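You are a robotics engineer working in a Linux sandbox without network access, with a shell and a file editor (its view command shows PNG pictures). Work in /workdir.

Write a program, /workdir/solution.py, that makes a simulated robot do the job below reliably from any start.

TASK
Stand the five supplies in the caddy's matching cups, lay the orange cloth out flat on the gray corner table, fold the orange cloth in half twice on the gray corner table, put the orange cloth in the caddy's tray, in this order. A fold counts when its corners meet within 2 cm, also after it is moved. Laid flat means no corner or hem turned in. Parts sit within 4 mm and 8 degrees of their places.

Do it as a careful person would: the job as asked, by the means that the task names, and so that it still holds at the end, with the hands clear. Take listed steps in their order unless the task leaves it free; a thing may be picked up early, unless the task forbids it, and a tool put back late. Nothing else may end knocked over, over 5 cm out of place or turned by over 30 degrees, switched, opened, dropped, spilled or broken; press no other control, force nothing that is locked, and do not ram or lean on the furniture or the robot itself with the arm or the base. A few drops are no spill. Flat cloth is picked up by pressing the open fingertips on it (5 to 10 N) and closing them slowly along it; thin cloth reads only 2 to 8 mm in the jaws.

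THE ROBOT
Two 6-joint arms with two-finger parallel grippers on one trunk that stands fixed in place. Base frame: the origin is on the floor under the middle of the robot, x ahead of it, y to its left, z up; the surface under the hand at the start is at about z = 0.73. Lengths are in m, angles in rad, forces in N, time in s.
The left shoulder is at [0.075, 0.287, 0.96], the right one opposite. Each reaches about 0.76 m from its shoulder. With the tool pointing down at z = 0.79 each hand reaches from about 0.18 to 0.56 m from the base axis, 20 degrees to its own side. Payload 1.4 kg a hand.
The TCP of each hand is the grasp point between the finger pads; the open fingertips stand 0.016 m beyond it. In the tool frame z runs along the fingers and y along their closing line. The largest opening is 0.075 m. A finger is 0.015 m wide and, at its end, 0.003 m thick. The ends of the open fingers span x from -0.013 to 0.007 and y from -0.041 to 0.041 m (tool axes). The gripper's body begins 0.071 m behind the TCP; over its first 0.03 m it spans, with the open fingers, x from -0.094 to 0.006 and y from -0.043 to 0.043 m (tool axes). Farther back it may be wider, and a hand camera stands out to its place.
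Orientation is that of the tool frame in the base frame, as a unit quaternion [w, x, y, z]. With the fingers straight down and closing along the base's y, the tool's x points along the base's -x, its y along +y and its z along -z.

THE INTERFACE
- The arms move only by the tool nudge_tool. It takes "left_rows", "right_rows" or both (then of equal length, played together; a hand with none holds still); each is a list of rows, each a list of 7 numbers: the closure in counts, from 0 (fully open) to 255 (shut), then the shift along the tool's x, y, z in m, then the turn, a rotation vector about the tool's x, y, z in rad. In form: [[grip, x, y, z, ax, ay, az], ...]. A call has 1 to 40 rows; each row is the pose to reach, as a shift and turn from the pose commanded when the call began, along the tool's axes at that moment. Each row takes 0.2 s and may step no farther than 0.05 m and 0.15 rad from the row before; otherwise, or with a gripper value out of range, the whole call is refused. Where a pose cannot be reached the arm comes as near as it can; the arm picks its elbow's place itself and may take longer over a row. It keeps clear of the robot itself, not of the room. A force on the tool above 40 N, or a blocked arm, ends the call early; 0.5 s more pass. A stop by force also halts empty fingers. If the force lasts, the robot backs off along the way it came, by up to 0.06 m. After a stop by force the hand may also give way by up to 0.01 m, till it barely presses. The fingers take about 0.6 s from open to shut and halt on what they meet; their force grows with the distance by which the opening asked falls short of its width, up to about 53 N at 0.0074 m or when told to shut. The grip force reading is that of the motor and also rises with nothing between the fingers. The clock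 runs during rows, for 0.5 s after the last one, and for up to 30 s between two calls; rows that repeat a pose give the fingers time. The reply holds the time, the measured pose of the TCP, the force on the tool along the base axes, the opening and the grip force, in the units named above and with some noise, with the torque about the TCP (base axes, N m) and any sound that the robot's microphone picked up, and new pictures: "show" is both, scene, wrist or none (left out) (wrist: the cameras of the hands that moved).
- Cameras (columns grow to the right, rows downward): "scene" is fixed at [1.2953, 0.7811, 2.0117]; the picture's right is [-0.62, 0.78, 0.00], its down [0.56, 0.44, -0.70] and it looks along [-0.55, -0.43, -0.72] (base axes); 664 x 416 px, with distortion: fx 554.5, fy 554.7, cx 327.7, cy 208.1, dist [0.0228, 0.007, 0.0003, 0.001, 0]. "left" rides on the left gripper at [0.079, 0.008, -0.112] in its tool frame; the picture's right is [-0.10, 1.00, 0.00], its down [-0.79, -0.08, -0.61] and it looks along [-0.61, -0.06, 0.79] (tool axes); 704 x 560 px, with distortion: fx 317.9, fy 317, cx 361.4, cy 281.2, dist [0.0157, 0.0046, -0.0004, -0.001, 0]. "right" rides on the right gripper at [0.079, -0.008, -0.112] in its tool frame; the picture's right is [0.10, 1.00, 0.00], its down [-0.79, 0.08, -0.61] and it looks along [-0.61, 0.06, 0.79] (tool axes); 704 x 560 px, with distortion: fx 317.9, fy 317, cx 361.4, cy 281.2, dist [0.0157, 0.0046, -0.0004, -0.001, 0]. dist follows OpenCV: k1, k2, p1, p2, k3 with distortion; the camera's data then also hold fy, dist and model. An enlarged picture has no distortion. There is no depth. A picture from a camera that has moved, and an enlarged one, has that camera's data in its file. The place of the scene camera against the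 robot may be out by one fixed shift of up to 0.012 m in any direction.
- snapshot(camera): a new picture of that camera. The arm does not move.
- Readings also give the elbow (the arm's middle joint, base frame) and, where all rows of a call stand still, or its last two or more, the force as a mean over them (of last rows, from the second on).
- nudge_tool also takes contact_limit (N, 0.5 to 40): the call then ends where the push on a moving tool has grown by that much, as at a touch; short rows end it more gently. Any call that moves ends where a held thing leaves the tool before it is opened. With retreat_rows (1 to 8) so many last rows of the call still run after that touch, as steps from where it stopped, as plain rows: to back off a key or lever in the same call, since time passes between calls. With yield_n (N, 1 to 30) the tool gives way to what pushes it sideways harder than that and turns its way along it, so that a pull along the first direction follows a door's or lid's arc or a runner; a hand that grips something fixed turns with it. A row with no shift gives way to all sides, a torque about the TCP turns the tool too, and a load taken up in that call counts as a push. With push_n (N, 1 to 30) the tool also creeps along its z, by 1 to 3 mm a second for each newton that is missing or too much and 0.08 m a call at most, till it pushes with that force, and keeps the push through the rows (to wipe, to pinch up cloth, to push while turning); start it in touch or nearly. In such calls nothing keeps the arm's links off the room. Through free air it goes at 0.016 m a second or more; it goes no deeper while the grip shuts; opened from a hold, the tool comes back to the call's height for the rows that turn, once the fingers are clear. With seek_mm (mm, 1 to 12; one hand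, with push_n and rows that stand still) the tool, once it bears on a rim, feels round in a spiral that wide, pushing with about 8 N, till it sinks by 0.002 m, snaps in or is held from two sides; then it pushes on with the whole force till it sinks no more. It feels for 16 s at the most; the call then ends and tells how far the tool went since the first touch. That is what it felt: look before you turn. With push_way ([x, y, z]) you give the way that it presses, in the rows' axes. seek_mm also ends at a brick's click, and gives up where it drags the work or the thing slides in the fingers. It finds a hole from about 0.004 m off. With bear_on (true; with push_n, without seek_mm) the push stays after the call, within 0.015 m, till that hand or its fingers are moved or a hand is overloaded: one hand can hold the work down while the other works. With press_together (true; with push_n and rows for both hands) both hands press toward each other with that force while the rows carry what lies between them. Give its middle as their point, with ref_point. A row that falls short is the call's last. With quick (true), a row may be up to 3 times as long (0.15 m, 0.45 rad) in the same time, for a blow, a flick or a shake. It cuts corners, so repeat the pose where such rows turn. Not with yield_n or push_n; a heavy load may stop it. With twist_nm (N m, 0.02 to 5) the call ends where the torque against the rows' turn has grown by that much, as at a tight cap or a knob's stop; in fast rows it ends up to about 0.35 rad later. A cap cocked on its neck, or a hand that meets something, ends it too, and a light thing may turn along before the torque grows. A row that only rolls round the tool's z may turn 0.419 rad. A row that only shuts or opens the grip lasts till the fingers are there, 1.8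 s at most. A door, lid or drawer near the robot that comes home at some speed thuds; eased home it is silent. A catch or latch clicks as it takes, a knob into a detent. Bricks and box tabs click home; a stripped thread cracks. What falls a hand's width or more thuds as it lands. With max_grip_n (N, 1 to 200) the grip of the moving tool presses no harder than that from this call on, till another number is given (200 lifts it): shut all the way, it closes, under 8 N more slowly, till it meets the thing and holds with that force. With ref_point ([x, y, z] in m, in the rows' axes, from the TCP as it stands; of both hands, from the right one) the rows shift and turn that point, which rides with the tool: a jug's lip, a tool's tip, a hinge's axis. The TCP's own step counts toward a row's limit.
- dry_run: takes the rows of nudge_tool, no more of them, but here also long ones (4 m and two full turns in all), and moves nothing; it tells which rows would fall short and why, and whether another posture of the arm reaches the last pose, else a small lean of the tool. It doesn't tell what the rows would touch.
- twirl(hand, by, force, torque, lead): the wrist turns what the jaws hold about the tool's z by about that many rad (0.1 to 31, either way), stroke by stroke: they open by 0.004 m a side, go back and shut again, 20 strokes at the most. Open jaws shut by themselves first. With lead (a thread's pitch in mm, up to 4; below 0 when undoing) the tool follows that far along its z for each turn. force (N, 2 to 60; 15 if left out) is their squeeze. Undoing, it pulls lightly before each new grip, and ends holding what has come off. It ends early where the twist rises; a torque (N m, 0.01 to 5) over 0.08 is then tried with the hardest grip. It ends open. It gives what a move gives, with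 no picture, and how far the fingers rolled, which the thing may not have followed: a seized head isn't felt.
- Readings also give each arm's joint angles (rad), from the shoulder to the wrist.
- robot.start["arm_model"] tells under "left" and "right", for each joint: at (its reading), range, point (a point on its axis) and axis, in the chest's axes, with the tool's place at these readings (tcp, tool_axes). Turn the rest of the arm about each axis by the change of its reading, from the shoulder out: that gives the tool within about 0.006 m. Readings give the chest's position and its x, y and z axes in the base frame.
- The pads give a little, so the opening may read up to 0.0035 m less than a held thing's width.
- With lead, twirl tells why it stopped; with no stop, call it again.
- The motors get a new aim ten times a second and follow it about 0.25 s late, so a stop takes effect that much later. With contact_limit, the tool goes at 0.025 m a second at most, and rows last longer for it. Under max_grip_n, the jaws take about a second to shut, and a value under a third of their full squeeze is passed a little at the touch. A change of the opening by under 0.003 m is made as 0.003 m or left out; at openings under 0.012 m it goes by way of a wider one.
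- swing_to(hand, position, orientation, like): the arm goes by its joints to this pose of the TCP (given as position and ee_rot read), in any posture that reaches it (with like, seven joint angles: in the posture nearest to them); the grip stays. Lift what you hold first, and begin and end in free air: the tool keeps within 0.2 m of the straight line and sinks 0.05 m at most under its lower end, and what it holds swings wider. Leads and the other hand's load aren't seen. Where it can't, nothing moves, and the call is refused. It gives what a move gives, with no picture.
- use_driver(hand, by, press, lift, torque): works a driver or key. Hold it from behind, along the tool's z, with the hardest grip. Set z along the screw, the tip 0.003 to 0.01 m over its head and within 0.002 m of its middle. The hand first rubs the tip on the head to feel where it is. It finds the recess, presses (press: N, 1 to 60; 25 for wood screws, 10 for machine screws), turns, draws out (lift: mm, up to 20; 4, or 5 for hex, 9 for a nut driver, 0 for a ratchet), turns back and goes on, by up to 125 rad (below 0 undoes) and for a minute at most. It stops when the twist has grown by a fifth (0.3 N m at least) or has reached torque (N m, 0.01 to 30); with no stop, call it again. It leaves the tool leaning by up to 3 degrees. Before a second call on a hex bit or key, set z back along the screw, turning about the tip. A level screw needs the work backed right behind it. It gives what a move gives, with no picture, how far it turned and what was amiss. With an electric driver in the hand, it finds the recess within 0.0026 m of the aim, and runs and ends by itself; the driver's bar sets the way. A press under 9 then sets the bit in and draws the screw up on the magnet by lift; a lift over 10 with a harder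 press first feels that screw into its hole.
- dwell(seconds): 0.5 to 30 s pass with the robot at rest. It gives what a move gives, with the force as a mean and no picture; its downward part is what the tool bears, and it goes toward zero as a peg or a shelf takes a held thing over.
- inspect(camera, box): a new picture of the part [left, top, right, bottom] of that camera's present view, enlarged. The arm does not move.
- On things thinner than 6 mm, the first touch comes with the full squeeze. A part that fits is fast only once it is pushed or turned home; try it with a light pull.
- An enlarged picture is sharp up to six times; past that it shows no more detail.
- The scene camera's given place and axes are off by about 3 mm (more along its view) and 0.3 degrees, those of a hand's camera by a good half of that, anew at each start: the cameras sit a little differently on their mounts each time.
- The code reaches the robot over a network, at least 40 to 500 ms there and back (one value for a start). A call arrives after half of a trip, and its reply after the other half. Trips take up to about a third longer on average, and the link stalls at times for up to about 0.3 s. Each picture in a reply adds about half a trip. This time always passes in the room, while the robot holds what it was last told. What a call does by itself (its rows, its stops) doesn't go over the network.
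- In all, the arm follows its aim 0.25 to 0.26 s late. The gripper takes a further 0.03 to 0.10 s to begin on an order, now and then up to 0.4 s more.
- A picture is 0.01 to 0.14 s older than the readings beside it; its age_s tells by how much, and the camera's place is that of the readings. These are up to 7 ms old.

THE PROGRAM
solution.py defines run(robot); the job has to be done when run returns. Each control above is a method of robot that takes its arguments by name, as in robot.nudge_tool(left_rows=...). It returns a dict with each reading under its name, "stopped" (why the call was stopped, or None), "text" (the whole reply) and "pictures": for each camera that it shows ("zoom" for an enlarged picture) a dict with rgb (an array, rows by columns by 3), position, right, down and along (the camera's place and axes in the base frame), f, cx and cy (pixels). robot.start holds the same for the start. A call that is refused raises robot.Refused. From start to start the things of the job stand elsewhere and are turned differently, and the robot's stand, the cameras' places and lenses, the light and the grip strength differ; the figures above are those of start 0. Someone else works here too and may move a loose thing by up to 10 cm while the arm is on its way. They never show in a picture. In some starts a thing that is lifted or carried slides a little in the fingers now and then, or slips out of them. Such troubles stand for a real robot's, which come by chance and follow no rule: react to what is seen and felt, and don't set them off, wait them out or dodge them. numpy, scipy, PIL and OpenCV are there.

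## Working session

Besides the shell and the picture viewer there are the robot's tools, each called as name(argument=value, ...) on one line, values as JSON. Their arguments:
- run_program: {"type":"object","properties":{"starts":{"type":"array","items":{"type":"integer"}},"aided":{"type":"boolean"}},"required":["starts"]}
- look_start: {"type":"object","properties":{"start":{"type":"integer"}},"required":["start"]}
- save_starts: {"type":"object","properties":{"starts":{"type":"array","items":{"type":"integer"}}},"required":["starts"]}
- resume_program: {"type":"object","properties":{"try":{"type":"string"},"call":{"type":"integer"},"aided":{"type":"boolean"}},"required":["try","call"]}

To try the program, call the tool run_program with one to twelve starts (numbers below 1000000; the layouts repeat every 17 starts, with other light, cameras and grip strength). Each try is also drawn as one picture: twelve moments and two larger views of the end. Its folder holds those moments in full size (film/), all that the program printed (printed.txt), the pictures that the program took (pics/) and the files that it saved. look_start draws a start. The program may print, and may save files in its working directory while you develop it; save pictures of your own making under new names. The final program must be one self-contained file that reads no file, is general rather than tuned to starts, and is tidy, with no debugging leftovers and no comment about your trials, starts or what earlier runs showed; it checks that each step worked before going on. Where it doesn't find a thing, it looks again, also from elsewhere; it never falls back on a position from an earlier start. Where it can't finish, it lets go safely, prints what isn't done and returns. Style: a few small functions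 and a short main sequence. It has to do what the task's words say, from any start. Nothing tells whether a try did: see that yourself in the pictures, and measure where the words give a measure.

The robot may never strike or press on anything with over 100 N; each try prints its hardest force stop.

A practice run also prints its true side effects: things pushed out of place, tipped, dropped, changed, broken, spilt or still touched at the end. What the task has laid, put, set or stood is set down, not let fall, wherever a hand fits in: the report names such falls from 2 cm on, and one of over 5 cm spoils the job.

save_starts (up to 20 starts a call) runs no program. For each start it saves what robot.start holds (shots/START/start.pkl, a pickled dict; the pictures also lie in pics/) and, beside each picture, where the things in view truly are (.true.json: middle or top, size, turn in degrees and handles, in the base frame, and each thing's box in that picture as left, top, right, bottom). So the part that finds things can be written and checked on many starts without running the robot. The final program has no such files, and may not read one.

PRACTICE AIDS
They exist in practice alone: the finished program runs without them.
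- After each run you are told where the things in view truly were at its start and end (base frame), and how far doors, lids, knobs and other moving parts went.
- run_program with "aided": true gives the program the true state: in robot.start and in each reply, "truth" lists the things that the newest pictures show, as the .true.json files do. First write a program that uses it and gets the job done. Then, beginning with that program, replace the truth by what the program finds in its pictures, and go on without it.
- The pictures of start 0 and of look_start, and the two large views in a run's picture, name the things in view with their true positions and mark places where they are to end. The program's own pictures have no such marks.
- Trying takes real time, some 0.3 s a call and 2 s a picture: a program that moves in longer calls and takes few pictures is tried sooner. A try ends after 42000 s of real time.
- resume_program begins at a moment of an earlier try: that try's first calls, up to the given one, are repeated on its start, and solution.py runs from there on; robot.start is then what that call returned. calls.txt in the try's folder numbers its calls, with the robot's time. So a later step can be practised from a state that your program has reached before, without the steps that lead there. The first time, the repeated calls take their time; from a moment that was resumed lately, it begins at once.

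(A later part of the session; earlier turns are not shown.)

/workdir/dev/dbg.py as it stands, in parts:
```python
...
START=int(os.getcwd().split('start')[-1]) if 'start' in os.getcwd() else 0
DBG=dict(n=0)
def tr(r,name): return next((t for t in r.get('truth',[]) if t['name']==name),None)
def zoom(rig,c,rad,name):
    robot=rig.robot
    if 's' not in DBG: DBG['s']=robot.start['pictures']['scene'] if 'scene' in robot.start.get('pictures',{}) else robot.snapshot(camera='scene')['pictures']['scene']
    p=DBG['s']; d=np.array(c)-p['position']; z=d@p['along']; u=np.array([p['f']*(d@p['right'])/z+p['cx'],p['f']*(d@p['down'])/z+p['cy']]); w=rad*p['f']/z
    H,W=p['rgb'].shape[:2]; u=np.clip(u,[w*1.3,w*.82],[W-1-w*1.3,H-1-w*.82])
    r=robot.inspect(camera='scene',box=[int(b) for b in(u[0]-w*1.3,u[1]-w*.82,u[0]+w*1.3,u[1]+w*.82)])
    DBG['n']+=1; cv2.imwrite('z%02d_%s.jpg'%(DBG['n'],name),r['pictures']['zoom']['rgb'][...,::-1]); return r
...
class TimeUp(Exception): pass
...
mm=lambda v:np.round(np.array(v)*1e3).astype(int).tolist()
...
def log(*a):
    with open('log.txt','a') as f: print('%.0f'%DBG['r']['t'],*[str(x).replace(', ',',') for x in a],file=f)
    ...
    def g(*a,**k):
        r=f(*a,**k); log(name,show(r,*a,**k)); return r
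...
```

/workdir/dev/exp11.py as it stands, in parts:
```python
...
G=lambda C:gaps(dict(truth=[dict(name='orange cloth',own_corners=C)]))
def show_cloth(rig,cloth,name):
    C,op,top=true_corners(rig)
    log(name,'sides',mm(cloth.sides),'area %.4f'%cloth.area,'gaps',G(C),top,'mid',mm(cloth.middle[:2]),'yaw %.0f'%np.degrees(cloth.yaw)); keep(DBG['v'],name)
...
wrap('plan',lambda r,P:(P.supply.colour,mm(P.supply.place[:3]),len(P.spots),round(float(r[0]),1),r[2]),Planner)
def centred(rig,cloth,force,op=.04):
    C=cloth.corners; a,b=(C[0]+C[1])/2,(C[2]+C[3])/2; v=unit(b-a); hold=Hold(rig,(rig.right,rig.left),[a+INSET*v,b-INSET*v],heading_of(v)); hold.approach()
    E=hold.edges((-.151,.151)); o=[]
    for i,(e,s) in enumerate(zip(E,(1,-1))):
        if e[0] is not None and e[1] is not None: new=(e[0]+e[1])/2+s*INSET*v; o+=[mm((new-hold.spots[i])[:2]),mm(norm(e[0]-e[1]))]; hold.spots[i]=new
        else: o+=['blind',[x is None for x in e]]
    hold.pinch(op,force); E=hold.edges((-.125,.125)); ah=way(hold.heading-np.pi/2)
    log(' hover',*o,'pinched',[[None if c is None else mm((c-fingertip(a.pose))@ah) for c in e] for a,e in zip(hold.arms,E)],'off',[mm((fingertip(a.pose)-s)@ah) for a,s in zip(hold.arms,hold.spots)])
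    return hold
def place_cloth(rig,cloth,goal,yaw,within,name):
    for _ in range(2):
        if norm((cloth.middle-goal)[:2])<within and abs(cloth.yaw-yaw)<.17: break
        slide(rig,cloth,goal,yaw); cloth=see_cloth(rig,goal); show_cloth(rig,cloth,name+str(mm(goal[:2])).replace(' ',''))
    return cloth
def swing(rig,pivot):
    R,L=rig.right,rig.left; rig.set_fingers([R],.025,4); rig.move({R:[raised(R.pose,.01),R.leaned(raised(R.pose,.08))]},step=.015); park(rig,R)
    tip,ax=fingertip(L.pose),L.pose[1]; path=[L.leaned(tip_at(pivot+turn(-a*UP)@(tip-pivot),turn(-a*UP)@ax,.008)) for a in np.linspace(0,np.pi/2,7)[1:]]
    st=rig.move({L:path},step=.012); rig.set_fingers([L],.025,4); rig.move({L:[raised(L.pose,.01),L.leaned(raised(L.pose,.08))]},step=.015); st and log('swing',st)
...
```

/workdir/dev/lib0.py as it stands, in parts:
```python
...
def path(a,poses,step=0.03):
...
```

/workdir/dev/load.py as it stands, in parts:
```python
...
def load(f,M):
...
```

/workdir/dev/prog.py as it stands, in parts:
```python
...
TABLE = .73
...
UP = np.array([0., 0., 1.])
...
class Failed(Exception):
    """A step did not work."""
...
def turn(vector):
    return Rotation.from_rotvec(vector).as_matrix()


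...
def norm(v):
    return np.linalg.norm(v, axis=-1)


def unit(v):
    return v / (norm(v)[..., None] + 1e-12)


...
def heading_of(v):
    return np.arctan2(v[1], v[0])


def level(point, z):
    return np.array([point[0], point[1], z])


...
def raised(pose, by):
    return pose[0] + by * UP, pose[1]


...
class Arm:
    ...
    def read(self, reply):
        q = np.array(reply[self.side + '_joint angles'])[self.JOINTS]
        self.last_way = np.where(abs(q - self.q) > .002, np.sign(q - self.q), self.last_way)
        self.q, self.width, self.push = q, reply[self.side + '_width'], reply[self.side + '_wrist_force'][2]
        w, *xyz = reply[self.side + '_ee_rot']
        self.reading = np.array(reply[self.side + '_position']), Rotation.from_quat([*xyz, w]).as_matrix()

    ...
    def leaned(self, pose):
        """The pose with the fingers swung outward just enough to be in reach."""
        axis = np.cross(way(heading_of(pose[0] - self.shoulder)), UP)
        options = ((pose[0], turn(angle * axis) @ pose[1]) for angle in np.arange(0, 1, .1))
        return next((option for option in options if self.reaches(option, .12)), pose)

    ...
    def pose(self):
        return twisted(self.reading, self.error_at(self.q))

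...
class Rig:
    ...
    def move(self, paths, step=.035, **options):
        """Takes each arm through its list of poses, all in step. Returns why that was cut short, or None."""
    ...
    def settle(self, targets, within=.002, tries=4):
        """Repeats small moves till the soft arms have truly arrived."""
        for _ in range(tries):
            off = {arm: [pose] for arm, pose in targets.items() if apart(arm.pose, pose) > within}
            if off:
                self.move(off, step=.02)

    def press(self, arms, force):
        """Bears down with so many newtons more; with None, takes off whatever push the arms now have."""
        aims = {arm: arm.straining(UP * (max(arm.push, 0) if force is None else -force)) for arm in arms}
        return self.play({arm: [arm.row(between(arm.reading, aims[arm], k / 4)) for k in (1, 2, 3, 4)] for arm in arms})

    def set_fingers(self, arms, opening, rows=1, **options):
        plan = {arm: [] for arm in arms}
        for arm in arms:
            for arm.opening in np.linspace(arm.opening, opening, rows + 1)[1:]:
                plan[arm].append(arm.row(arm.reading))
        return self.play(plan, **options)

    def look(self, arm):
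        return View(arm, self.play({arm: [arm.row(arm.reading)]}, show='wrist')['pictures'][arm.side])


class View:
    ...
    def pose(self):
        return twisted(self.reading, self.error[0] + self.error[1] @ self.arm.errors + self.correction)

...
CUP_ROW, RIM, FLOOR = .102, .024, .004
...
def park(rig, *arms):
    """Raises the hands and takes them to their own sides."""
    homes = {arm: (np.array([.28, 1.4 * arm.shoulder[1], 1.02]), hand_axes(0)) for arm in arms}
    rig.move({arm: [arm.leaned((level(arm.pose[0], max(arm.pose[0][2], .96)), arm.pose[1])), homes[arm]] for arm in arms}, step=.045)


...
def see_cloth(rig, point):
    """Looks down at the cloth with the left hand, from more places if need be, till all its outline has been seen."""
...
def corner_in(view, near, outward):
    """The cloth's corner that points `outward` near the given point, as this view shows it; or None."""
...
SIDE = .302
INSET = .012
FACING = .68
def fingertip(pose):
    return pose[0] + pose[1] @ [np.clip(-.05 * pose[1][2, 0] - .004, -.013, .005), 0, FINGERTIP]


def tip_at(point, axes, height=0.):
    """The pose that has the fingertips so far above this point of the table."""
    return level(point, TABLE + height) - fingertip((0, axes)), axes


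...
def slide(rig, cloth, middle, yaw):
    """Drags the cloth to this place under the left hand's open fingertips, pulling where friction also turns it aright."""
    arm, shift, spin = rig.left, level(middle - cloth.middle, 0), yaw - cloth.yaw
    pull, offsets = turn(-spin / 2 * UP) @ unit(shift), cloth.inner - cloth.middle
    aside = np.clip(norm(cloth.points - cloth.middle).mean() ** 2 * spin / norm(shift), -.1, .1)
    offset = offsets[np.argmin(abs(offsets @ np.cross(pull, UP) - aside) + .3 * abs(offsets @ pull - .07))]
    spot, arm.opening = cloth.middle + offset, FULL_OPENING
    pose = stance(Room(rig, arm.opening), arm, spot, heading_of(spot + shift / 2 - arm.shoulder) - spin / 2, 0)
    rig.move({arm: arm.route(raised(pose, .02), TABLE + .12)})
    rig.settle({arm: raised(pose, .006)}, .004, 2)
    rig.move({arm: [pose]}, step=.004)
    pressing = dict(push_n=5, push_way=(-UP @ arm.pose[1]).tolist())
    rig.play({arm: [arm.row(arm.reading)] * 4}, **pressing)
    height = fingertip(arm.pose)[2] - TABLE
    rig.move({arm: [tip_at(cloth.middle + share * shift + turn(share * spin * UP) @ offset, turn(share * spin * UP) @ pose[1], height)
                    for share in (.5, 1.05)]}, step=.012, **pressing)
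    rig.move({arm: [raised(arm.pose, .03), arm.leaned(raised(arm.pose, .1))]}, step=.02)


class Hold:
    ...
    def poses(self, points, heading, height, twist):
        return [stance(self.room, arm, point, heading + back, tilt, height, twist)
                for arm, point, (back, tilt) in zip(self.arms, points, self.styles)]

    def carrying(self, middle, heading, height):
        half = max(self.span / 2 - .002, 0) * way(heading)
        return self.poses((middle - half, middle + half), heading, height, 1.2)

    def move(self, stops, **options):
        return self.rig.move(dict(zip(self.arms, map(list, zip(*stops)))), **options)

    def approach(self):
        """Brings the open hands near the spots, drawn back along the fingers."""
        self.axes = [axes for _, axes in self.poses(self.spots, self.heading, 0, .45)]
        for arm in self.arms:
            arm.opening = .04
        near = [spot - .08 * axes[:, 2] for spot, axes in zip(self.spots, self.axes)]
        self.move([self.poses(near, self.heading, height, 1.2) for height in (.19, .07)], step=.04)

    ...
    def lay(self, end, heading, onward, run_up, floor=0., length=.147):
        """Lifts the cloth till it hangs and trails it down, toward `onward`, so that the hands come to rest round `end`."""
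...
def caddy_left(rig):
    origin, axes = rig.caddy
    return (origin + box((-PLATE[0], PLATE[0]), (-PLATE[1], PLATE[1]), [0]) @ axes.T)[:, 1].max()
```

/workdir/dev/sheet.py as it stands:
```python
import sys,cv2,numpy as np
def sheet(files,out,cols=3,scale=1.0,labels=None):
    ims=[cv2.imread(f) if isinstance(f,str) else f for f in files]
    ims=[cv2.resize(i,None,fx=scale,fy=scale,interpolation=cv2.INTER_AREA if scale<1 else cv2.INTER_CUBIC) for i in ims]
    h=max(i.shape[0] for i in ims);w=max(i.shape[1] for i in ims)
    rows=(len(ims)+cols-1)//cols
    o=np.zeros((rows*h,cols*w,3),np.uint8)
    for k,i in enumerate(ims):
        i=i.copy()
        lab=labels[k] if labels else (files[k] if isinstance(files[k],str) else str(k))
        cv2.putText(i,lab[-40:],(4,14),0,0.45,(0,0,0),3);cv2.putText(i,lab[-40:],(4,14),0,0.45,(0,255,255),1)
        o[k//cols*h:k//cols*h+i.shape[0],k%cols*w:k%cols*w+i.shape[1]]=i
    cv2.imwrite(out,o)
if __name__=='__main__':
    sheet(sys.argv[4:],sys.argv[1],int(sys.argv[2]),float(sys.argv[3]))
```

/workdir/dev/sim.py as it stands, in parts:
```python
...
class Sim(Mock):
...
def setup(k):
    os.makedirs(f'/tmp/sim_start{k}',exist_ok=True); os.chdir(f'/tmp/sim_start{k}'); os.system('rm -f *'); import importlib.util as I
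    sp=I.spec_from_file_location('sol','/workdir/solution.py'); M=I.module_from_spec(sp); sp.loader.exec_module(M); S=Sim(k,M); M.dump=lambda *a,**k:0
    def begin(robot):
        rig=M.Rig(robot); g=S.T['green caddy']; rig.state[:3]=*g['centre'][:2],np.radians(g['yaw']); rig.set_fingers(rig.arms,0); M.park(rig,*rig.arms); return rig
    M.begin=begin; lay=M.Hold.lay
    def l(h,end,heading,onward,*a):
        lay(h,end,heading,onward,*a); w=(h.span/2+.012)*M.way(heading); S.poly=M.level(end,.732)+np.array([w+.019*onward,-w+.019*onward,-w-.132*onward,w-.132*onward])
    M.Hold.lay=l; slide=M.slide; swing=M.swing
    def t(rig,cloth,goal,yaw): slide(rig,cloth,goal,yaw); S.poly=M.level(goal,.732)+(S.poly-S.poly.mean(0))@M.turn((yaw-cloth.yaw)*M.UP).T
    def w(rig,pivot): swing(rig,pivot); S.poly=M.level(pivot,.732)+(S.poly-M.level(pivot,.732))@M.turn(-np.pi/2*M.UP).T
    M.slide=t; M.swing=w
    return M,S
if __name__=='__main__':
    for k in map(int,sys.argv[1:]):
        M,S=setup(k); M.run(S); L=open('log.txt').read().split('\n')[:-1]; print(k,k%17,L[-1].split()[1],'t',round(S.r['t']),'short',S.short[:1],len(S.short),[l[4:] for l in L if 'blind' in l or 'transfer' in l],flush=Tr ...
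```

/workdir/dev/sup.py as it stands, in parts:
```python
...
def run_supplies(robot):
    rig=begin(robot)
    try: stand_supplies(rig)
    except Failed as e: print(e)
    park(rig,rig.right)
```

View /workdir/pics/s.png

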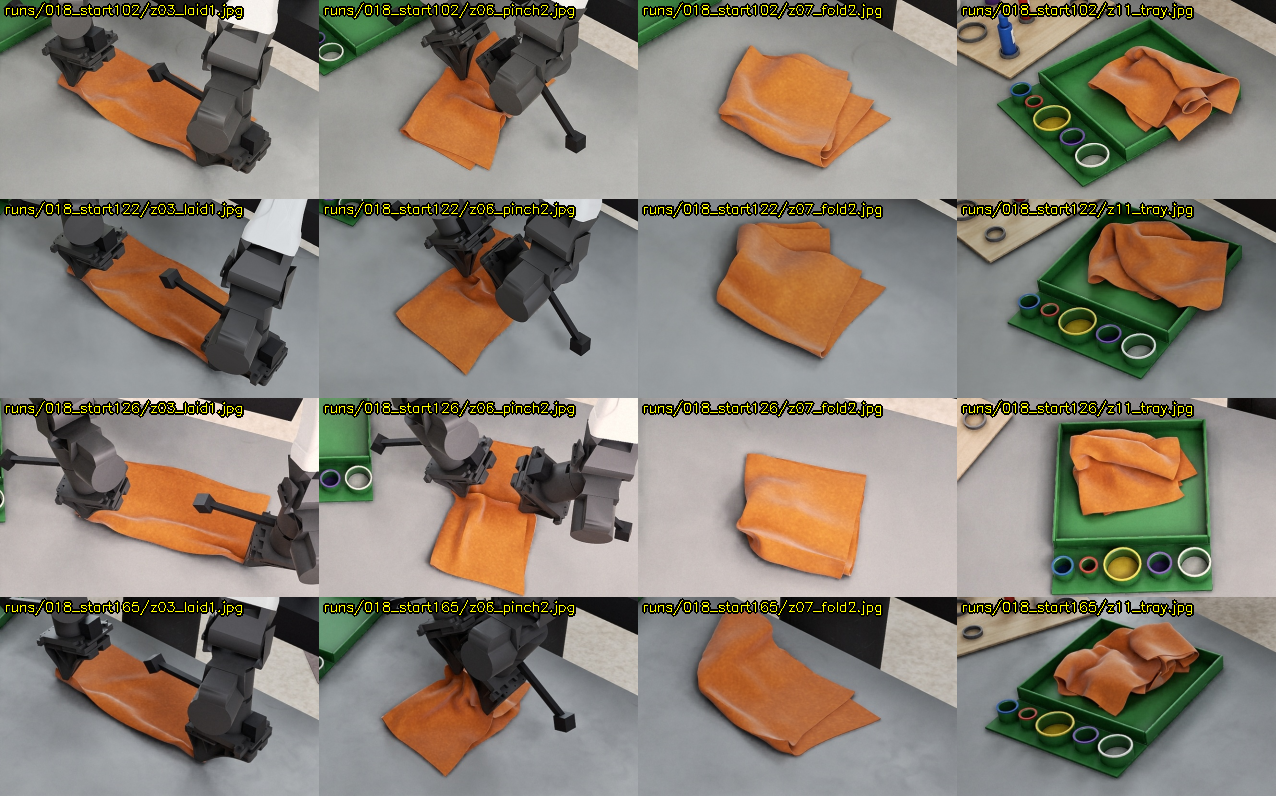

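```bash
cd /workdir; for s in 106 122 141 165 183 189; do echo == $s; cat runs/018_start$s/dry.txt 2>/dev/null | cut -c1-260; grep -E "short|stop|near|reach" runs/018_start$s/trace.txt | awk '$2>190' | sed -E 's/ F\[[^]]*\]//g; s/  +/ /g' | cut -c1-420 | head -3; done
```

```text
== 106
222.0 [('right', 1, array([0.4  , 0.238, 0.776])), ('left', 1, array([0.401, 0.318, 0.776]))] right hand would fall short: row 1 (row 1: the arm is stretched; short by 0.006 m and 0.035 rad; no clear posture reaches the last
293.0 [('right', 1, array([0.401, 0.259, 0.776]))] right hand would fall short: row 1 (row 1: the arm is stretched; short by 0.036 m and 0.157 rad; no clear posture reaches the last
82 214.1 {'right_rows': 8, 'left_rows': 8, 'max_grip_n': 200} | l [0.391 0.324 0.749] q[-0.31 0.65 2.03 0.6 0.9 -1.86] w0.0086 | r [0.385 0.216 0.751] q[ 0.95 1.24 0.88 0.4 1.23 -0.46] w0.0094 ['stopped in row 6 (left hand): the held thing left the tool; the commanded pose is now the measured one']
85 223.8 {'right_rows': 2, 'left_rows': 2} | l [0.404 0.318 0.777] q[-0.28 0.57 2.01 0.64 0.9 -1.82] w0.0022 | r [0.405 0.246 0.81 ] q[ 0.96 1.38 0.39 0.68 1.22 -0.46] w0.0018 ['right hand out of reach, approached as far as the arm can: row 2 (row 2: the arm is stretched; short by 0.006 m and 0.035 rad)']
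107 285.0 {'right_rows': 8, 'max_grip_n': 200} | r [0.387 0.23 0.753] q[ 0.98 1.39 0.54 0.62 1.3 -0.36] w0.0137 ['stopped in row 5 (right hand): the held thing left the tool; the commanded pose is now the measured one']
== 122
42.3 [('right', 5, array([ 0.181, -0.27 ,  0.918]))] right hand would fall short: row 3, 4, 5 (row 3: the arm would meet the robot's body; short by 0.006 m and 0.052 rad; no clear pos
42.3 [('right', 4, array([ 0.22 , -0.26 ,  0.945]))] right hand would fall short: row 4 (row 4: the arm would meet the robot's body; short by 0.005 m and 0.052 rad; no clear posture r
== 141
45.4 [('right', 5, array([ 0.222, -0.236,  0.918]))] right hand would fall short: row 4, 5 (row 4: the arm would meet the robot's body; short by 0.022 m and 0.192 rad; no clear postur
93 240.2 {'right_rows': 4, 'left_rows': 4} | l [0.412 0.229 0.754] q[ 0.06 0.65 1.98 0.47 0.99 -1.58] w0.0103 | r [0.418 0.11 0.763] q[ 0.81 0.98 1.3 0.35 1.16 -0.66] w0.0057 ["right hand out of reach, approached as far as the arm can: row 1 (row 1: the arm can't take that pose from this posture; short by 0.0 m and 0.052 rad)"]
113 301.1 {'right_rows': 4} | r [ 0.284 -0.225 0.764] q[0.17 0.31 2.47 0.28 1.5 0.93] w0.0061 ["right hand out of reach, approached as far as the arm can: row 1 (row 1: the arm can't take that pose from this posture; short by 0.0 m and 0.052 rad)"]
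== 165
83 229.7 {'right_rows': 8, 'left_rows': 8, 'max_grip_n': 200} | l [0.42 0.223 0.753] q[ 0.06 0.7 1.89 0.55 0.97 -1.53] w0.0236 | r [0.4 0.112 0.751] q[ 0.84 0.99 1.32 0.36 1.25 -0.59] w0.024 ['stopped in row 3 (left hand): the held thing left the tool; the commanded pose is now the measured one']
== 183
39.9 [('right', 5, array([ 0.212, -0.292,  0.918]))] right hand would fall short: row 4, 5 (row 4: the arm would meet the robot's body; short by 0.031 m and 0.279 rad; no clear postur
83 202.0 {'right_rows': 8, 'left_rows': 8, 'max_grip_n': 200} | l [0.417 0.225 0.75 ] q[ 0.07 0.67 1.94 0.53 1. -1.47] w0.016 | r [0.418 0.124 0.754] q[ 0.82 1.01 1.29 0.36 1.19 -0.6 ] w0.0145 ['stopped in row 5 (left hand): the held thing left the tool; the commanded pose is now the measured one']
== 189
46.1 [('right', 5, array([ 0.211, -0.272,  0.918]))] right hand would fall short: row 4, 5 (row 4: the arm would meet the robot's body; short by 0.028 m and 0.209 rad; no clear postur
```

```bash
cd /workdir; python dev/sheet.py pics/s.png 4 0.48 $(for s in 126 189 141; do ls runs/018_start$s/z*_{fold2,pinch3,hang,tray}.jpg; done) runs/018_start{106,126,189,122}/z05_slid*.jpg
```

```text
(no output)
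```

View /workdir/pics/s.png

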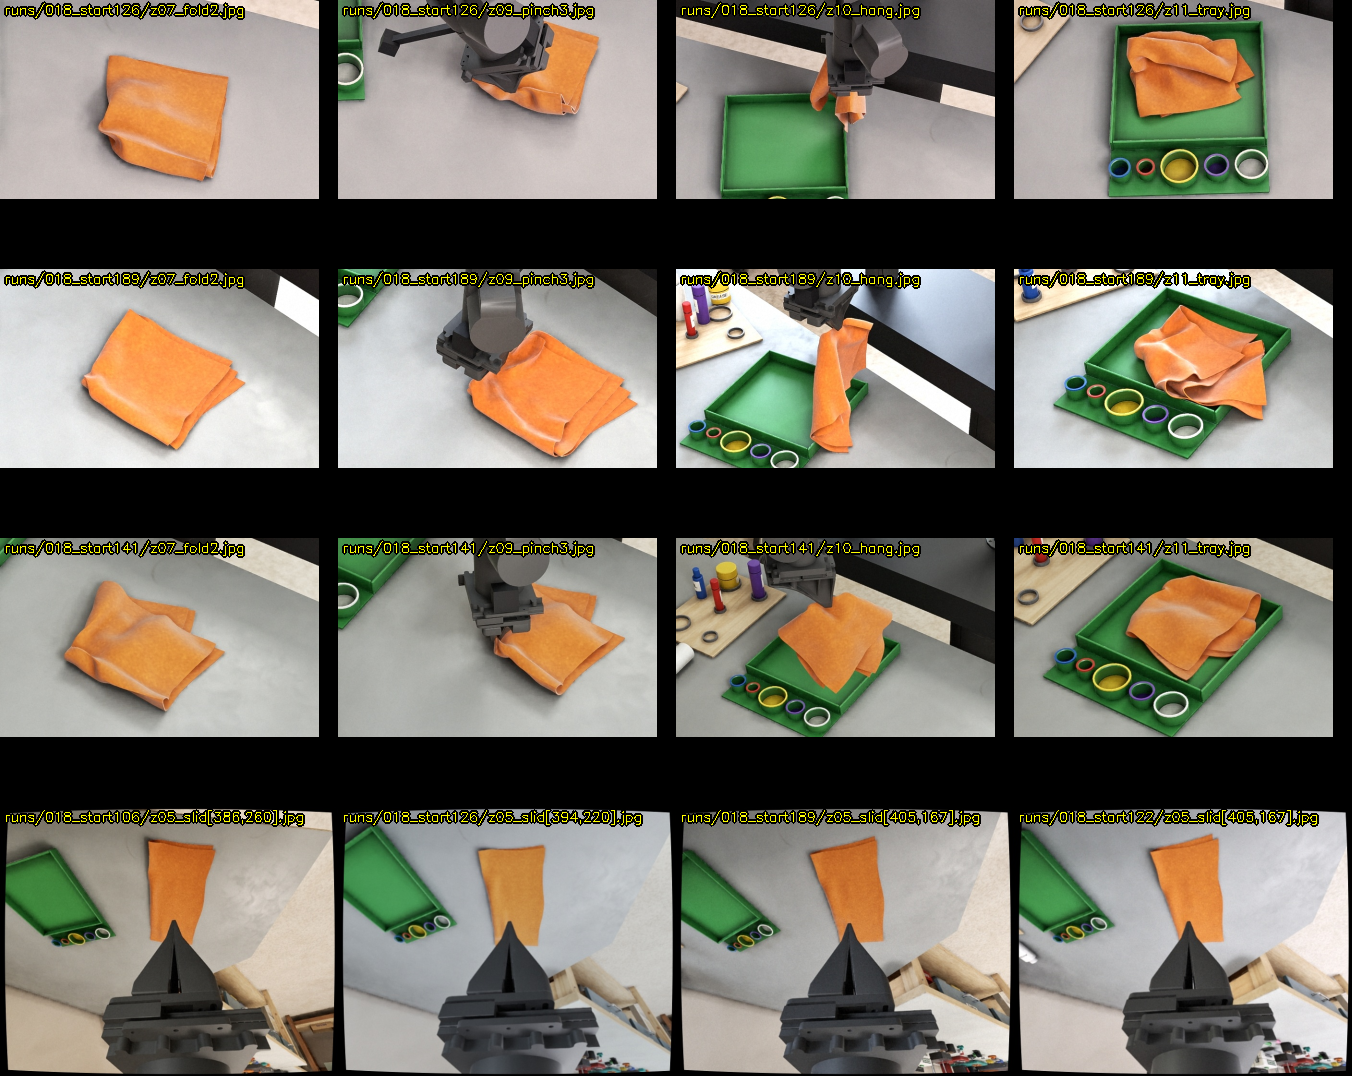

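```bash
cd /workdir; f(){ awk -v a=$2 -v b=$3 '$2>a && $2<b' runs/018_start$1/trace.txt | sed -E "s/q\[[^]]*\] //g; s/  +/ /g; s/'(right|left)_rows'/R/g; s/\[ /[/g; s/0\.([0-9]{3})/.\1/g" | cut -c1-190; }; f 189 203 254; echo; f 122 190 229
```

```text
81 204.8 {R: 6, R: 6} | l [0.41 .221 .757] w.0551 F[0.6, 0.0, 2.4] | r [.396 .107 .757] w.0551 F[-2.7, -2.1, 1.7] 
82 205.9 {R: 1, R: 1} | l [.408 .221 .755] w.0551 F[-4.0, -1.1, 1.2] | r [.401 .109 .755] w.0551 F[-2.9, -3.7, 2.0] 
83 207.7 {R: 3, R: 3} | l [.408 .221 .753] w.0547 F[-4.1, 0.8, 7.0] | r [.402 .111 .752] w.0551 F[-2.0, -2.3, 2.1] 
84 209.4 {R: 4, R: 4} | l [.408 .222 0.75 ] w.0547 F[-3.4, 0.9, 20.2] | r [.401 .109 .749] w.0551 F[-0.2, -3.0, 17.1] 
85 219.3 {R: 11, R: 11, 'max_grip_n': 200} | l [.411 .222 .749] w.005 F[0.3, 0.3, 20.5] | r [.405 .113 .749] w.0058 F[-1.0, -1.2, 18.6] 
86 220.6 {R: 2, R: 2} | l [.411 .222 .749] w.005 F[-0.2, 0.8, 19.6] | r [.405 .113 .749] w.0058 F[-1.7, -2.1, 18.1] 
87 222.8 {R: 4, R: 4} | l [.412 .219 .752] w.0043 F[-0.9, 1.4, 6.5] | r [.407 .116 .755] w.0029 F[-5.0, -7.4, 4.0] 
88 224.9 {R: 2, R: 2} | l [.406 0.22 .759] w.0029 F[1.1, 2.4, -2.2] | r [.404 .114 .763] w.0029 F[-2.7, -6.4, -0.8] 
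89 226.0 {R: 1, 'show': 'wrist'} | r [.404 .114 .763] w.0029 F[-3.3, -3.8, 1.0] 
90 227.3 {R: 1, 'show': 'wrist'} | l [.407 0.22 .759] w.0029 F[1.9, 1.5, -2.2] 
91 232.9 {R: 17, R: 17} | l [.227 .226 .935] w.0029 F[2.1, -1.0, 1.3] | r [.228 .118 .928] w.0029 F[1.7, 4.8, 0.7] 
92 237.9 {R: 19, R: 19} | l [.406 .221 .764] w.0029 F[-3.2, -6.9, 2.8] | r [.407 .105 .767] w.0029 F[-4.0, 2.5, 0.3] 
93 239.2 {R: 2, R: 2} | l [.413 .224 .761] w.0029 F[-3.9, -7.2, 7.2] | r [.415 .107 .762] w.0029 F[-3.0, 4.1, 1.6] 
94 245.7 {R: 4, R: 4} | l [.421 .243 .754] w.0252 F[-0.1, -1.5, 7.1] | r [.413 .081 0.75 ] w.0248 F[-1.5, 0.1, 4.5] 
95 248.4 {R: 7, R: 7} | l [.418 .253 .813] w.0252 F[-1.1, 0.1, -2.3] | r [0.41 0.07 .801] w.0248 F[-2.0, -1.6, -2.4] 
96 252.9 {R: 18, R: 18} | l [.282 .416 1.026] w.0252 F[-0.9, 0.2, -1.0] | r [.279 -.418 1.025] w.0248 F[-4.4, 2.5, -4.1] 

82 191.0 {R: 3, R: 3} | l [.414 .227 .755] w0.04 F[-1.1, 2.5, 6.0] | r [.401 .119 .751] w0.04 F[-4.0, -2.3, 1.9] 
83 192.6 {R: 4, R: 4} | l [.413 .229 .752] w0.04 F[1.4, 1.7, 22.2] | r [.401 .117 .748] w.0398 F[-0.7, -3.2, 19.4] 
84 199.8 {R: 8, R: 8, 'max_grip_n': 200} | l [.413 .228 .752] w.0049 F[-1.6, 0.9, 21.9] | r [.404 .121 .747] w.0047 F[-2.3, -2.2, 17.9] 
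85 200.8 {R: 2, R: 2} | l [.413 .228 .752] w.0049 F[-2.1, 1.9, 22.2] | r [.404 .121 .747] w.0047 F[-3.1, -3.0, 17.5] 
86 202.8 {R: 4, R: 4} | l [.414 .222 .754] w.0021 F[-2.4, 1.4, 5.3] | r [.409 .128 .752] w.0021 F[-3.1, -2.7, 1.9] 
87 204.1 {R: 2, R: 2} | l [.408 0.22 .758] w.0021 F[3.5, 0.9, -2.4] | r [.404 .122 .757] w.0021 F[0.7, -0.1, -0.6] 
88 204.9 {R: 1, 'show': 'wrist'} | r [.404 .122 .757] w.0021 F[-0.1, -1.0, -1.2] 
89 205.9 {R: 1, 'show': 'wrist'} | l [.408 .219 .758] w.0021 F[2.9, 0.7, -1.6] 
90 210.4 {R: 17, R: 17} | l [.226 .229 .933] w.0021 F[0.8, -1.7, -1.0] | r [.227 .113 .935] w.0021 F[2.7, 6.2, 0.1] 
91 215.0 {R: 19, R: 19} | l [.407 0.23 .763] w.0021 F[-3.2, -5.2, 3.2] | r [.409 .104 .767] w.0021 F[-3.5, 2.5, 0.6] 
92 215.8 {R: 1, R: 1} | l [.413 .231 .755] w.0021 F[-4.2, -6.5, 5.2] | r [.413 .103 .758] w.0021 F[-4.9, 1.2, 1.4] 
93 222.3 {R: 4, R: 4} | l [.417 .236 .754] w.0252 F[-1.6, -3.8, 5.5] | r [.415 .088 .752] w.0255 F[-1.6, -0.3, 2.5] 
94 224.4 {R: 7, R: 7} | l [.417 .248 .812] w.0252 F[0.0, -0.9, -2.4] | r [.412 .073 0.8 ] w.0255 F[-1.5, -1.2, -1.7] 
95 228.7 {R: 18, R: 18} | l [0.28 .417 1.022] w.0252 F[0.9, -0.2, -1.1] | r [.277 -.419 1.021] w.0255 F[-3.8, 1.9, -2.8] 
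```

```bash
cd /workdir; cat > dev/x4.py <<'E'
import sys,pickle,numpy as np
for d in sys.argv[1:]:
    f=open(f'runs/{d}/views.pkl','rb'); last=None; o=[]
    while True:
        try: e=pickle.load(f)
        except EOFError: break
        t=next((t for t in e['truth'] or [] if t['name']=='orange cloth'),None)
        if not t: continue
        C=np.array(t['own_corners']); g=np.linalg.norm(C[1]-C[2])
        if g>.2: continue
        if np.linalg.norm(C[0]-C[1])>.2:
            u=C[0]-C[1]; u[2]=0; u/=np.linalg.norm(u); v=np.cross([0,0,1],u); s='1: top-bot(along,out) R%s L%s'%tuple(str(((C[i]-C[j])@np.c_[u,v]*1e3).round().astype(int).tolist()) for i,j in((1,2),(0,3)))
        else: s='2: '+' '.join(str(i)+str(((C[i]-C.mean(0))*1e3).round().astype(int).tolist()) for i in np.argsort(-C[:,2]))
        if s[0]!=last and (s[0]=='1' or t['top_z']<.775): o.append(s.replace(', ',',')); last=s[0]
    print(d[9:],*o)
E
python dev/x4.py $(cd runs; ls -d 018_start1??)
```

```text
102 1: top-bot(along,out) R[10,11] L[11,5] 2: 3[8,18,5] 0[14,47,-2] 1[-4,-25,-2] 2[-17,-41,-2]
106 1: top-bot(along,out) R[8,8] L[10,3] 2: 1[19,0,3] 0[2,-12,-1] 2[-19,8,-1] 3[-1,4,-1]
122 1: top-bot(along,out) R[11,13] L[13,3] 2: 2[-14,-41,5] 1[14,29,0] 0[15,65,-2] 3[-16,-54,-3]
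126 1: top-bot(along,out) R[5,3] L[6,3] 2: 1[-7,1,2] 2[-12,2,0] 0[19,5,-1] 3[1,-7,-1]
141 1: top-bot(along,out) R[11,9] L[13,3] 2: 2[-17,-34,1] 1[17,23,0] 3[-19,-26,0] 0[21,38,-1]
165 1: top-bot(along,out) R[7,10] L[9,4] 2: 1[-20,69,2] 0[-3,119,-1] 2[-38,-110,-1] 3[60,-79,-1]
183 1: top-bot(along,out) R[12,10] L[31,18] 2: 1[17,88,2] 0[19,94,0] 2[-57,-78,0] 3[20,-106,0]
189 1: top-bot(along,out) R[7,3] L[9,1] 2: 1[3,-7,2] 2[-7,-13,0] 3[0,2,-1] 0[5,18,-3]
```

```bash
cd /workdir
python - <<'E'
p='src/f_cloth.py'; s=open(p).read()
s=s.replace('''    height = fingertip(arm.pose)[2] - TABLE
    rig.move({arm: [tip_at(cloth.middle + share * shift + turn(share * spin * UP) @ offset, turn(share * spin * UP) @ pose[1], height)
                    for share in (.5, 1.05)]}, step=.012, **pressing)
''','''    height, path = fingertip(arm.pose)[2] - TABLE, []
    for share in np.linspace(0, 1.05, 5)[1:]:
        chord = share * np.sinc(share * spin / 2 / np.pi) / np.sinc(spin / 2 / np.pi) * turn((share - 1) * spin / 2 * UP) @ shift
        path.append(tip_at(cloth.middle + chord + turn(share * spin * UP) @ offset, turn(share * spin * UP) @ pose[1], height))
    rig.move({arm: path}, step=.012, **pressing)
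''')
open(p,'w').write(s)
s=open('dev/exp11.py').read()
head=s[:s.index('def centred')]+s[s.index('def place_cloth'):s.index('def swing')]
open('dev/exp12.py','w').write(head+'''
def vecs(rig,name,c,rad=.17):
    t=tr(zoom(rig,c,rad,name),'orange cloth')
    if not t: return log(name,None)
    C=np.array(t['own_corners']); g=G(C)
    o=[mm(C[i]-C[j]) for i,j in((1,2),(0,3))] if g[0]>150 else [(int(i),*mm(C[i]-C.mean(0))) for i in np.argsort(-C[:,2])]
    log(name,g,o,t['top_z'])
class Hem(Hold):
    def __init__(s,rig,right,left,side,depth):
        s.across=unit(level(left-right,0)); s.out=side*np.cross(s.across,UP); s.corners=[right,left]; s.inward=[s.across,-s.across]; s.depth=depth
        super().__init__(rig,(rig.right,rig.left),s.places(s.corners,s.out,[(INSET,depth)]*2),heading_of(s.across))
    def places(s,corners,out,grips): return [c+a*i-d*out for c,i,(a,d) in zip(corners,s.inward,grips)]
    def find(s,corners,out): return [corner_in(s.rig.look(arm),c,unit(out-i)) for arm,c,i in zip(s.arms,corners,s.inward)]
    def take(s,opening,force):
        rig=s.rig; s.approach(); seen=s.find(s.corners,s.out); note=[None if c is None else mm((c-o)[:2]) for c,o in zip(seen,s.corners)]
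        s.corners=[o if c is None else c for c,o in zip(seen,s.corners)]; s.spots=s.places(s.corners,s.out,[(INSET,s.depth)]*2)
        above=lambda h:[tip_at(p,ax,h) for p,ax in zip(s.spots,s.axes)]
        for arm in s.arms: arm.opening=opening
        s.move([above(.025),above(.012)],step=.02); rig.settle(dict(zip(s.arms,above(.009))),.0025,4); s.move([above(0)],step=.004); rig.press(s.arms,force)
        s.grips=[((fingertip(a.pose)-c)@i,(c-fingertip(a.pose))@s.out+opening/2) for a,c,i in zip(s.arms,s.corners,s.inward)]; n=0
        while rig.set_fingers(s.arms,0,max(1,int(s.arms[0].opening/.005)),max_grip_n=200)['stopped'] and n<3:
            n+=1
            for a in s.arms: a.opening=max(a.width-.004,0)
            rig.press(s.arms,force)
        s.span=norm((fingertip(s.arms[0].pose)-fingertip(s.arms[1].pose))[:2]); rig.press(s.arms,-force); s.spots=[fingertip(a.pose) for a in s.arms]
        s.move([above(.04)],step=.012); log(' take',note,'grips',mm(s.grips),'stops',n,[float(a.width) for a in s.arms],'span',mm(s.span))
        return min(a.width for a in s.arms)>.0008
    def via(s,stops,step=.02): s.move([s.carrying(p,s.heading,h) for p,h in stops],step=step)
    def meet(s,expected,out,extra):
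        grips=[(a,d+extra) for a,d in s.grips]; seen=s.find(expected,out); T=s.places([o if c is None else c for c,o in zip(seen,expected)],out,grips)
        over=max(norm(T[1]-T[0])-s.span+.001,0); T[0]=T[0]+over/2*s.across; T[1]=T[1]-over/2*s.across
        at=lambda h,b:s.poses([t-b*out for t in T],s.heading,h,1.2)
        s.move([at(.025,.01),at(.014,.003)],step=.012); s.rig.settle(dict(zip(s.arms,at(.009,0))),.002,4)
        log(' meet',[None if c is None else mm((c-o)[:2]) for c,o in zip(seen,expected)],'over',mm(over),'left',[mm(fingertip(a.pose)-t) for a,t in zip(s.arms,T)])
    def leave(s):
        s.rig.set_fingers(s.arms,.03,3); s.move([[a.leaned(raised(a.pose,up)) for a in s.arms] for up in(.03,.1)],step=.015); park(s.rig,*s.arms)
def hem(rig,cloth,side,depth,opening,force):
    C=cloth.corners; h=Hem(rig,*((C[0],C[3]) if side<0 else (C[1],C[2])),side,depth)
    if not h.take(opening,force): raise Failed('missed')
    return h
def fold(rig,cloth,flip,depth,opening,force,xe,name):
    h=hem(rig,cloth,-1,depth,opening,force); ah=-h.out; m=np.mean(h.spots,0); at=lambda x:m+(x-m[0])/ah[0]*ah; L=SIDE-np.mean(h.grips,0)[1]; half=(h.span/2+INSET)*h.across
    if flip:
        far=xe+.04; lift=m[0]+L-far; h.via([(m,.06),(m,lift+.01),(at(m[0]+.04),lift),(at(far-.075),.05)]); edge=at(far); out=ah
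    else:
        x0=xe-.165; h.via([(m,.1),(m,.2),(at(x0-.03),L+.03),(at(x0-.03),L+.03)],.025); h.via([(at(x0),L-.012),(at(xe),L-.17),(at(xe-.03),.07),(at(x0+.075),.05)],.015); edge=at(x0); out=-ah
    zoom(rig,edge,.2,name+'_over'); h.meet([edge-half,edge+half],out,.003); zoom(rig,edge,.15,name+'_met'); h.leave(); vecs(rig,name,edge-.07*out); return edge-.07*out
def run_cloth(robot,var):
    global FACING; FACING=.6
    rig=begin(robot); R,L=rig.right,rig.left; flip=var%2; depth,op=((.024,.04),(.018,.046))[var//2%2]
    for s in rig.supplies: s.done=True
    cloth=see_cloth(rig,[.5,.33]); y0=np.clip(caddy_left(rig)+.12,.09,.19); xe=.42-.2*(y0-.1)
    cloth=place_cloth(rig,cloth,np.array([.40,y0+.14,TABLE]),0,.035,'slid'); park(rig,L)
    cloth=see_cloth(rig,fold(rig,cloth,flip,depth,op,8,xe,'fold1')); show_cloth(rig,cloth,'one'); goal=np.array([.395,y0+.077,TABLE])
    slide(rig,cloth,cloth.middle+[.06,-.06,0],-np.pi/2); cloth=see_cloth(rig,goal); show_cloth(rig,cloth,'turned')
    if cloth.sides[0]<.2: raise Failed('not turned')
    cloth=place_cloth(rig,cloth,goal,0,.025,'slid'); park(rig,L)
    cloth=see_cloth(rig,fold(rig,cloth,flip,depth,op,12,xe,'fold2')); show_cloth(rig,cloth,'two'); park(rig,L)
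    h=hem(rig,cloth,1 if flip else -1,depth+.002,op+.004,15); vecs(rig,'pinch3',cloth.middle); o,a=rig.caddy; out=a[:,1]*(1 if flip else -1); length=.151-np.mean(h.grips,0)[1]
    try: h.lay(o+a@[0,-.035,0]+(length-.08)*out,heading_of(-a[:,0]),out,.02,FLOOR,length)
    except Failed: log('no tray'); o=cloth.middle; h.lay(np.mean(h.spots,0),h.heading,h.out,.02,0,length)
    zoom(rig,o,.17,'laid'); h.leave(); vecs(rig,'tray',o)
def run(robot):
    k=START//17; DBG['cap']=700 if k<3 else 480
    try:
        if k<3: run_supplies(robot)
        else: run_cloth(robot,k)
    except (TimeUp,Failed) as e: print('ended',repr(e))
''')
p='dev/sim.py'; s=open(p).read()
a=s.index("    M.begin=begin"); b=s.index("    return M,S")
s=s[:a]+'''    M.begin=begin; slide=M.slide; meet=M.Hem.meet; find=M.Hem.find
    def t(rig,cloth,goal,yaw): slide(rig,cloth,goal,yaw); S.poly=M.level(goal,.732)+(S.poly-S.poly.mean(0))@M.turn((yaw-cloth.yaw)*M.UP).T
    def m(h,expected,out,*a):
        r,l=expected; S.poly=np.array([r,l,l-.151*out,r-.151*out]); S.poly[:,2]=.732; return meet(h,expected,out,*a)
    M.slide=t; M.Hem.meet=m
'''+s[b:].replace("'blind' in l or 'transfer' in l","'None' in l or 'no tray' in l")
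open(p,'w').write(s)
E
dev/mk.sh; cat dev/prog.py dev/dbg.py dev/sup.py dev/exp12.py > solution.py; python dev/lint.py solution.py; (python dev/sim.py $(seq 68 84) > /tmp/a.txt 2>&1 &  python dev/sim.py $(seq 85 101) >/tmp/b.txt 2>&1; wait); cat /tmp/a.txt /tmp/b.txt | cut -c1-200
```

```text
68 0 tray t 184 short [] 0 ['old1 None', 'fold2 None', 'pinch3 None', 'no tray', 'tray None']
69 1 tray t 171 short [] 0 ['old1 None', 'fold2 None', 'pinch3 None', 'no tray', 'tray None']
70 2 tray t 173 short [] 0 ['old1 None', 'fold2 None', 'pinch3 None', 'no tray', 'tray None']
71 3 tray t 174 short [] 0 ['old1 None', 'fold2 None', 'pinch3 None', 'no tray', 'tray None']
ended Failed('the cloth is out of reach')
72 4 turned t 94 short [] 0 ['old1 None']
73 5 tray t 169 short [] 0 ['old1 None', 'fold2 None', 'pinch3 None', 'no tray', 'tray None']
ended Failed('the cloth is out of reach')
74 6 turned t 94 short [] 0 ['old1 None']
75 7 tray t 168 short [] 0 ['old1 None', 'fold2 None', 'pinch3 None', 'no tray', 'tray None']
76 8 tray t 171 short [] 0 ['old1 None', 'fold2 None', 'pinch3 None', 'no tray', 'tray None']
77 9 tray t 169 short [] 0 ['old1 None', 'fold2 None', 'pinch3 None', 'no tray', 'tray None']
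78 10 tray t 170 short [] 0 ['old1 None', 'fold2 None', 'pinch3 None', 'no tray', 'tray None']
79 11 tray t 173 short [] 0 ['old1 None', 'fold2 None', 'pinch3 None', 'no tray', 'tray None']
80 12 tray t 171 short [] 0 ['old1 None', 'fold2 None', 'pinch3 None', 'no tray', 'tray None']
81 13 tray t 175 short [] 0 ['old1 None', 'fold2 None', 'pinch3 None', 'no tray', 'tray None']
82 14 tray t 171 short [] 0 ['old1 None', 'fold2 None', 'pinch3 None', 'no tray', 'tray None']
83 15 tray t 171 short [] 0 ['old1 None', 'fold2 None', 'pinch3 None', 'no tray', 'tray None']
84 16 tray t 172 short [] 0 ['old1 None', 'fold2 None', 'pinch3 None', 'no tray', 'tray None']
85 0 tray t 172 short [('left', [0.543, 0.196, 0.749], 73)] 9 ['old1 None', 'fold2 None', 'pinch3 None', 'no tray', 'tray None']
86 1 tray t 171 short [('left', [0.547, 0.198, 0.748], 73)] 10 ['old1 None', 'fold2 None', 'pinch3 None', 'no tray', 'tray None']
87 2 tray t 173 short [('left', [0.548, 0.197, 0.748], 75)] 10 ['old1 None', 'fold2 None', 'pinch3 None', 'no tray', 'tray None']
88 3 tray t 176 short [('left', [0.547, 0.197, 0.748], 76)] 10 ['old1 None', 'fold2 None', 'pinch3 None', 'no tray', 'tray None']
ended Failed('the cloth is out of reach')
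89 4 slid[395,265] t 104 short [] 0 ['old1 None']
90 5 tray t 170 short [('left', [0.547, 0.198, 0.748], 71)] 10 ['old1 None', 'fold2 None', 'pinch3 None', 'no tray', 'tray None']
ended Failed('the cloth is out of reach')
91 6 slid[395,267] t 104 short [] 0 ['old1 None']
92 7 tray t 169 short [] 0 ['old1 None', 'fold2 None', 'pinch3 None', 'no tray', 'tray None']
93 8 tray t 171 short [('left', [0.546, 0.204, 0.748], 73)] 10 ['old1 None', 'fold2 None', 'pinch3 None', 'no tray', 'tray None']
94 9 tray t 170 short [] 0 ['old1 None', 'fold2 None', 'pinch3 None', 'no tray', 'tray None']
95 10 tray t 171 short [('left', [0.548, 0.197, 0.748], 72)] 10 ['old1 None', 'fold2 None', 'pinch3 None', 'no tray', 'tray None']
96 11 tray t 173 short [('left', [0.548, 0.197, 0.748], 75)] 10 ['old1 None', 'fold2 None', 'pinch3 None', 'no tray', 'tray None']
97 12 tray t 171 short [('left', [0.548, 0.197, 0.748], 73)] 10 ['old1 None', 'fold2 None', 'pinch3 None', 'no tray', 'tray None']
98 13 tray t 175 short [('left', [0.546, 0.195, 0.748], 77)] 10 ['old1 None', 'fold2 None', 'pinch3 None', 'no tray', 'tray None']
99 14 tray t 171 short [('left', [0.546, 0.2, 0.748], 73)] 10 ['old1 None', 'fold2 None', 'pinch3 None', 'no tray', 'tray None']
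100 15 tray t 172 short [('left', [0.547, 0.197, 0.748], 73)] 10 ['old1 None', 'fold2 None', 'pinch3 None', 'no tray', 'tray None']
101 16 tray t 171 short [('left', [0.542, 0.188, 0.749], 73)] 7 ['old1 None', 'fold2 None', 'pinch3 None', 'no tray', 'tray None']
```

```bash
cd /workdir; for s in 4 1; do echo == $s; cut -c1-330 runs/018_start$s/log.txt | grep -v -E "^[0-9]+ (put|aim|take)" | head -42; done
```

```text
== 4
72 survey [('blue',1),('yellow',1),('red',1),('white',0),('purple',0)]
72 plan ('blue',[433,-397,770],5,0.7,'cup')
102 regard blue held[-1,0,7] -1 corr[0,0,0] off[5,-3,62] m[0.9,0.3] err[0,0,1] tilt 6/6
114 enter (True,'-1,1,21/0 0,1,18/2 0,1,11/1 -1,1,4/0')
119 rest -1,1,1/2 0,1,1/2 -1,0,0/2 -1,1,0/4 0,1,2/0
125 plan ('yellow',[255,-522,760],5,1.0,'cup')
148 regard yellow held[3,-1,15] 17 corr[1,1,-1] off[1,4,64] m[1.2,0.5] err[1,0,1] tilt 1/1
163 enter (True,'W-1,-1,20/0 -1,-1,20/-0 W0,1,18/0 0,1,16/1 W1,-1,13/-1 1,-1,12/0 0,-1,5/0')
166 rest 0,1,4/1 1,-1,2/4 1,1,2/1
171 plan ('red',[359,-441,774],5,2.5,'cup')
194 regard red held[10,-1,16] 22 corr[-1,1,-1] off[4,-3,65] m[0.8,0.6] err[0,-1,2] tilt 4/0
209 enter (True,'2,0,22/1 W0,-1,18/1 0,-1,14/-0 0,-2,12/0 0,-1,9/0')
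213 rest 0,-2,2/2 0,-1,1/4 0,0,2/3 0,-1,2/2
219 plan ('white',[360,-594,750],5,inf,None)
219 plan ('purple',[441,-566,744],5,16.7,'lay')
250 rest 0,0,5/1 1,1,1/1 1,1,0/3 1,1,0/5 1,1,0/1
253 plan ('white',[360,-594,750],5,11.2,'lay')
253 plan ('purple',[440,-564,746],5,17.6,'lay')
293 rest -1,2,3/0 -2,2,1/1 -2,2,1/2 -2,2,1/4 -1,4,1/1
296 plan ('white',[360,-593,751],5,inf,None)
296 plan ('purple',[440,-564,746],5,inf,None)
== 1
83 survey [('blue',1),('yellow',1),('red',1),('white',1),('purple',1)]
83 plan ('blue',[516,-411,769],5,0.2,'cup')
116 regard blue held[0,1,8] 9 corr[1,1,0] off[-2,5,59] m[0.8,0.3] err[3,0,0] tilt 2/1
136 enter (True,'1,0,24/-0 5,1,23/2 W2,-1,23/0 0,-1,20/0 W0,-3,17/0 2,-3,17/1 W1,-1,16/0 0,-2,12/1 0,-2,5/0')
141 rest 0,-1,0/0 0,-1,0/2 0,-1,0/3 0,-1,0/0
148 plan ('yellow',[418,-546,758],5,0.6,'cup')
175 regard yellow held[4,2,17] 13 corr[0,0,-1] off[-5,1,65] m[0.7,0.3] err[-1,-1,2] tilt 4/15
201 enter (True,'W-2,-1,23/-2 0,0,24/-0 3,1,24/1 W2,1,24/-0 2,1,23/1 W1,1,21/-1 -1,-1,17/-0 W1,1,16/2 0,1,12/-0 0,2,9/0')
204 rest 0,1,6/3 0,1,6/1
210 plan ('red',[441,-448,773],5,0.7,'cup')
238 regard red held[0,1,23] 1 corr[0,1,1] off[-1,1,58] m[0.8,0.6] err[1,-1,1] tilt 1/1
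254 enter (True,'4,0,24/1 W0,0,22/-1 -2,0,18/0 W1,0,18/1 -1,-1,14/0 0,-1,7/1')
259 rest 0,-1,1/1 0,-1,1/3 0,-1,1/5 -1,-1,2/-0
266 plan ('white',[365,-479,785],5,0.6,'cup')
293 regard white held[-3,2,20] 0 corr[0,-1,0] off[5,1,61] m[0.5,0.3] err[2,-2,-2] tilt 5/5
319 enter (True,'1,0,25/-2 4,1,24/-1 W2,0,25/-1 2,1,23/0 W0,0,24/-1 3,-1,24/0 W0,0,22/0 0,-1,19/0 -1,0,13/0 0,-1,8/1')
328 rest -1,-1,0/0 0,-1,-2/0 0,0,-3/2 0,0,-3/2 0,0,-3/2 0,-1,-3/4 0,-1,-3/-0
334 plan ('purple',[368,-404,777],5,0.3,'cup')
360 regard purple held[1,1,25] -1 corr[1,0,0] off[9,3,66] m[1.0,0.4] err[0,0,1] tilt 6/6
386 enter (True,'0,1,21/1 2,1,19/2 W2,0,19/2 2,0,19/4 W2,1,19/3 W2,1,19/3 W1,0,19/2 1,0,19/6 W2,-1,19/5 W-3,0,7/-0 -3,0,6/1')
389 rest -3,-1,1/3 -3,0,1/3 -3,-1,2/0
406 check_cups [True,True,True,False,True]
508 survey [('white',False)]
```

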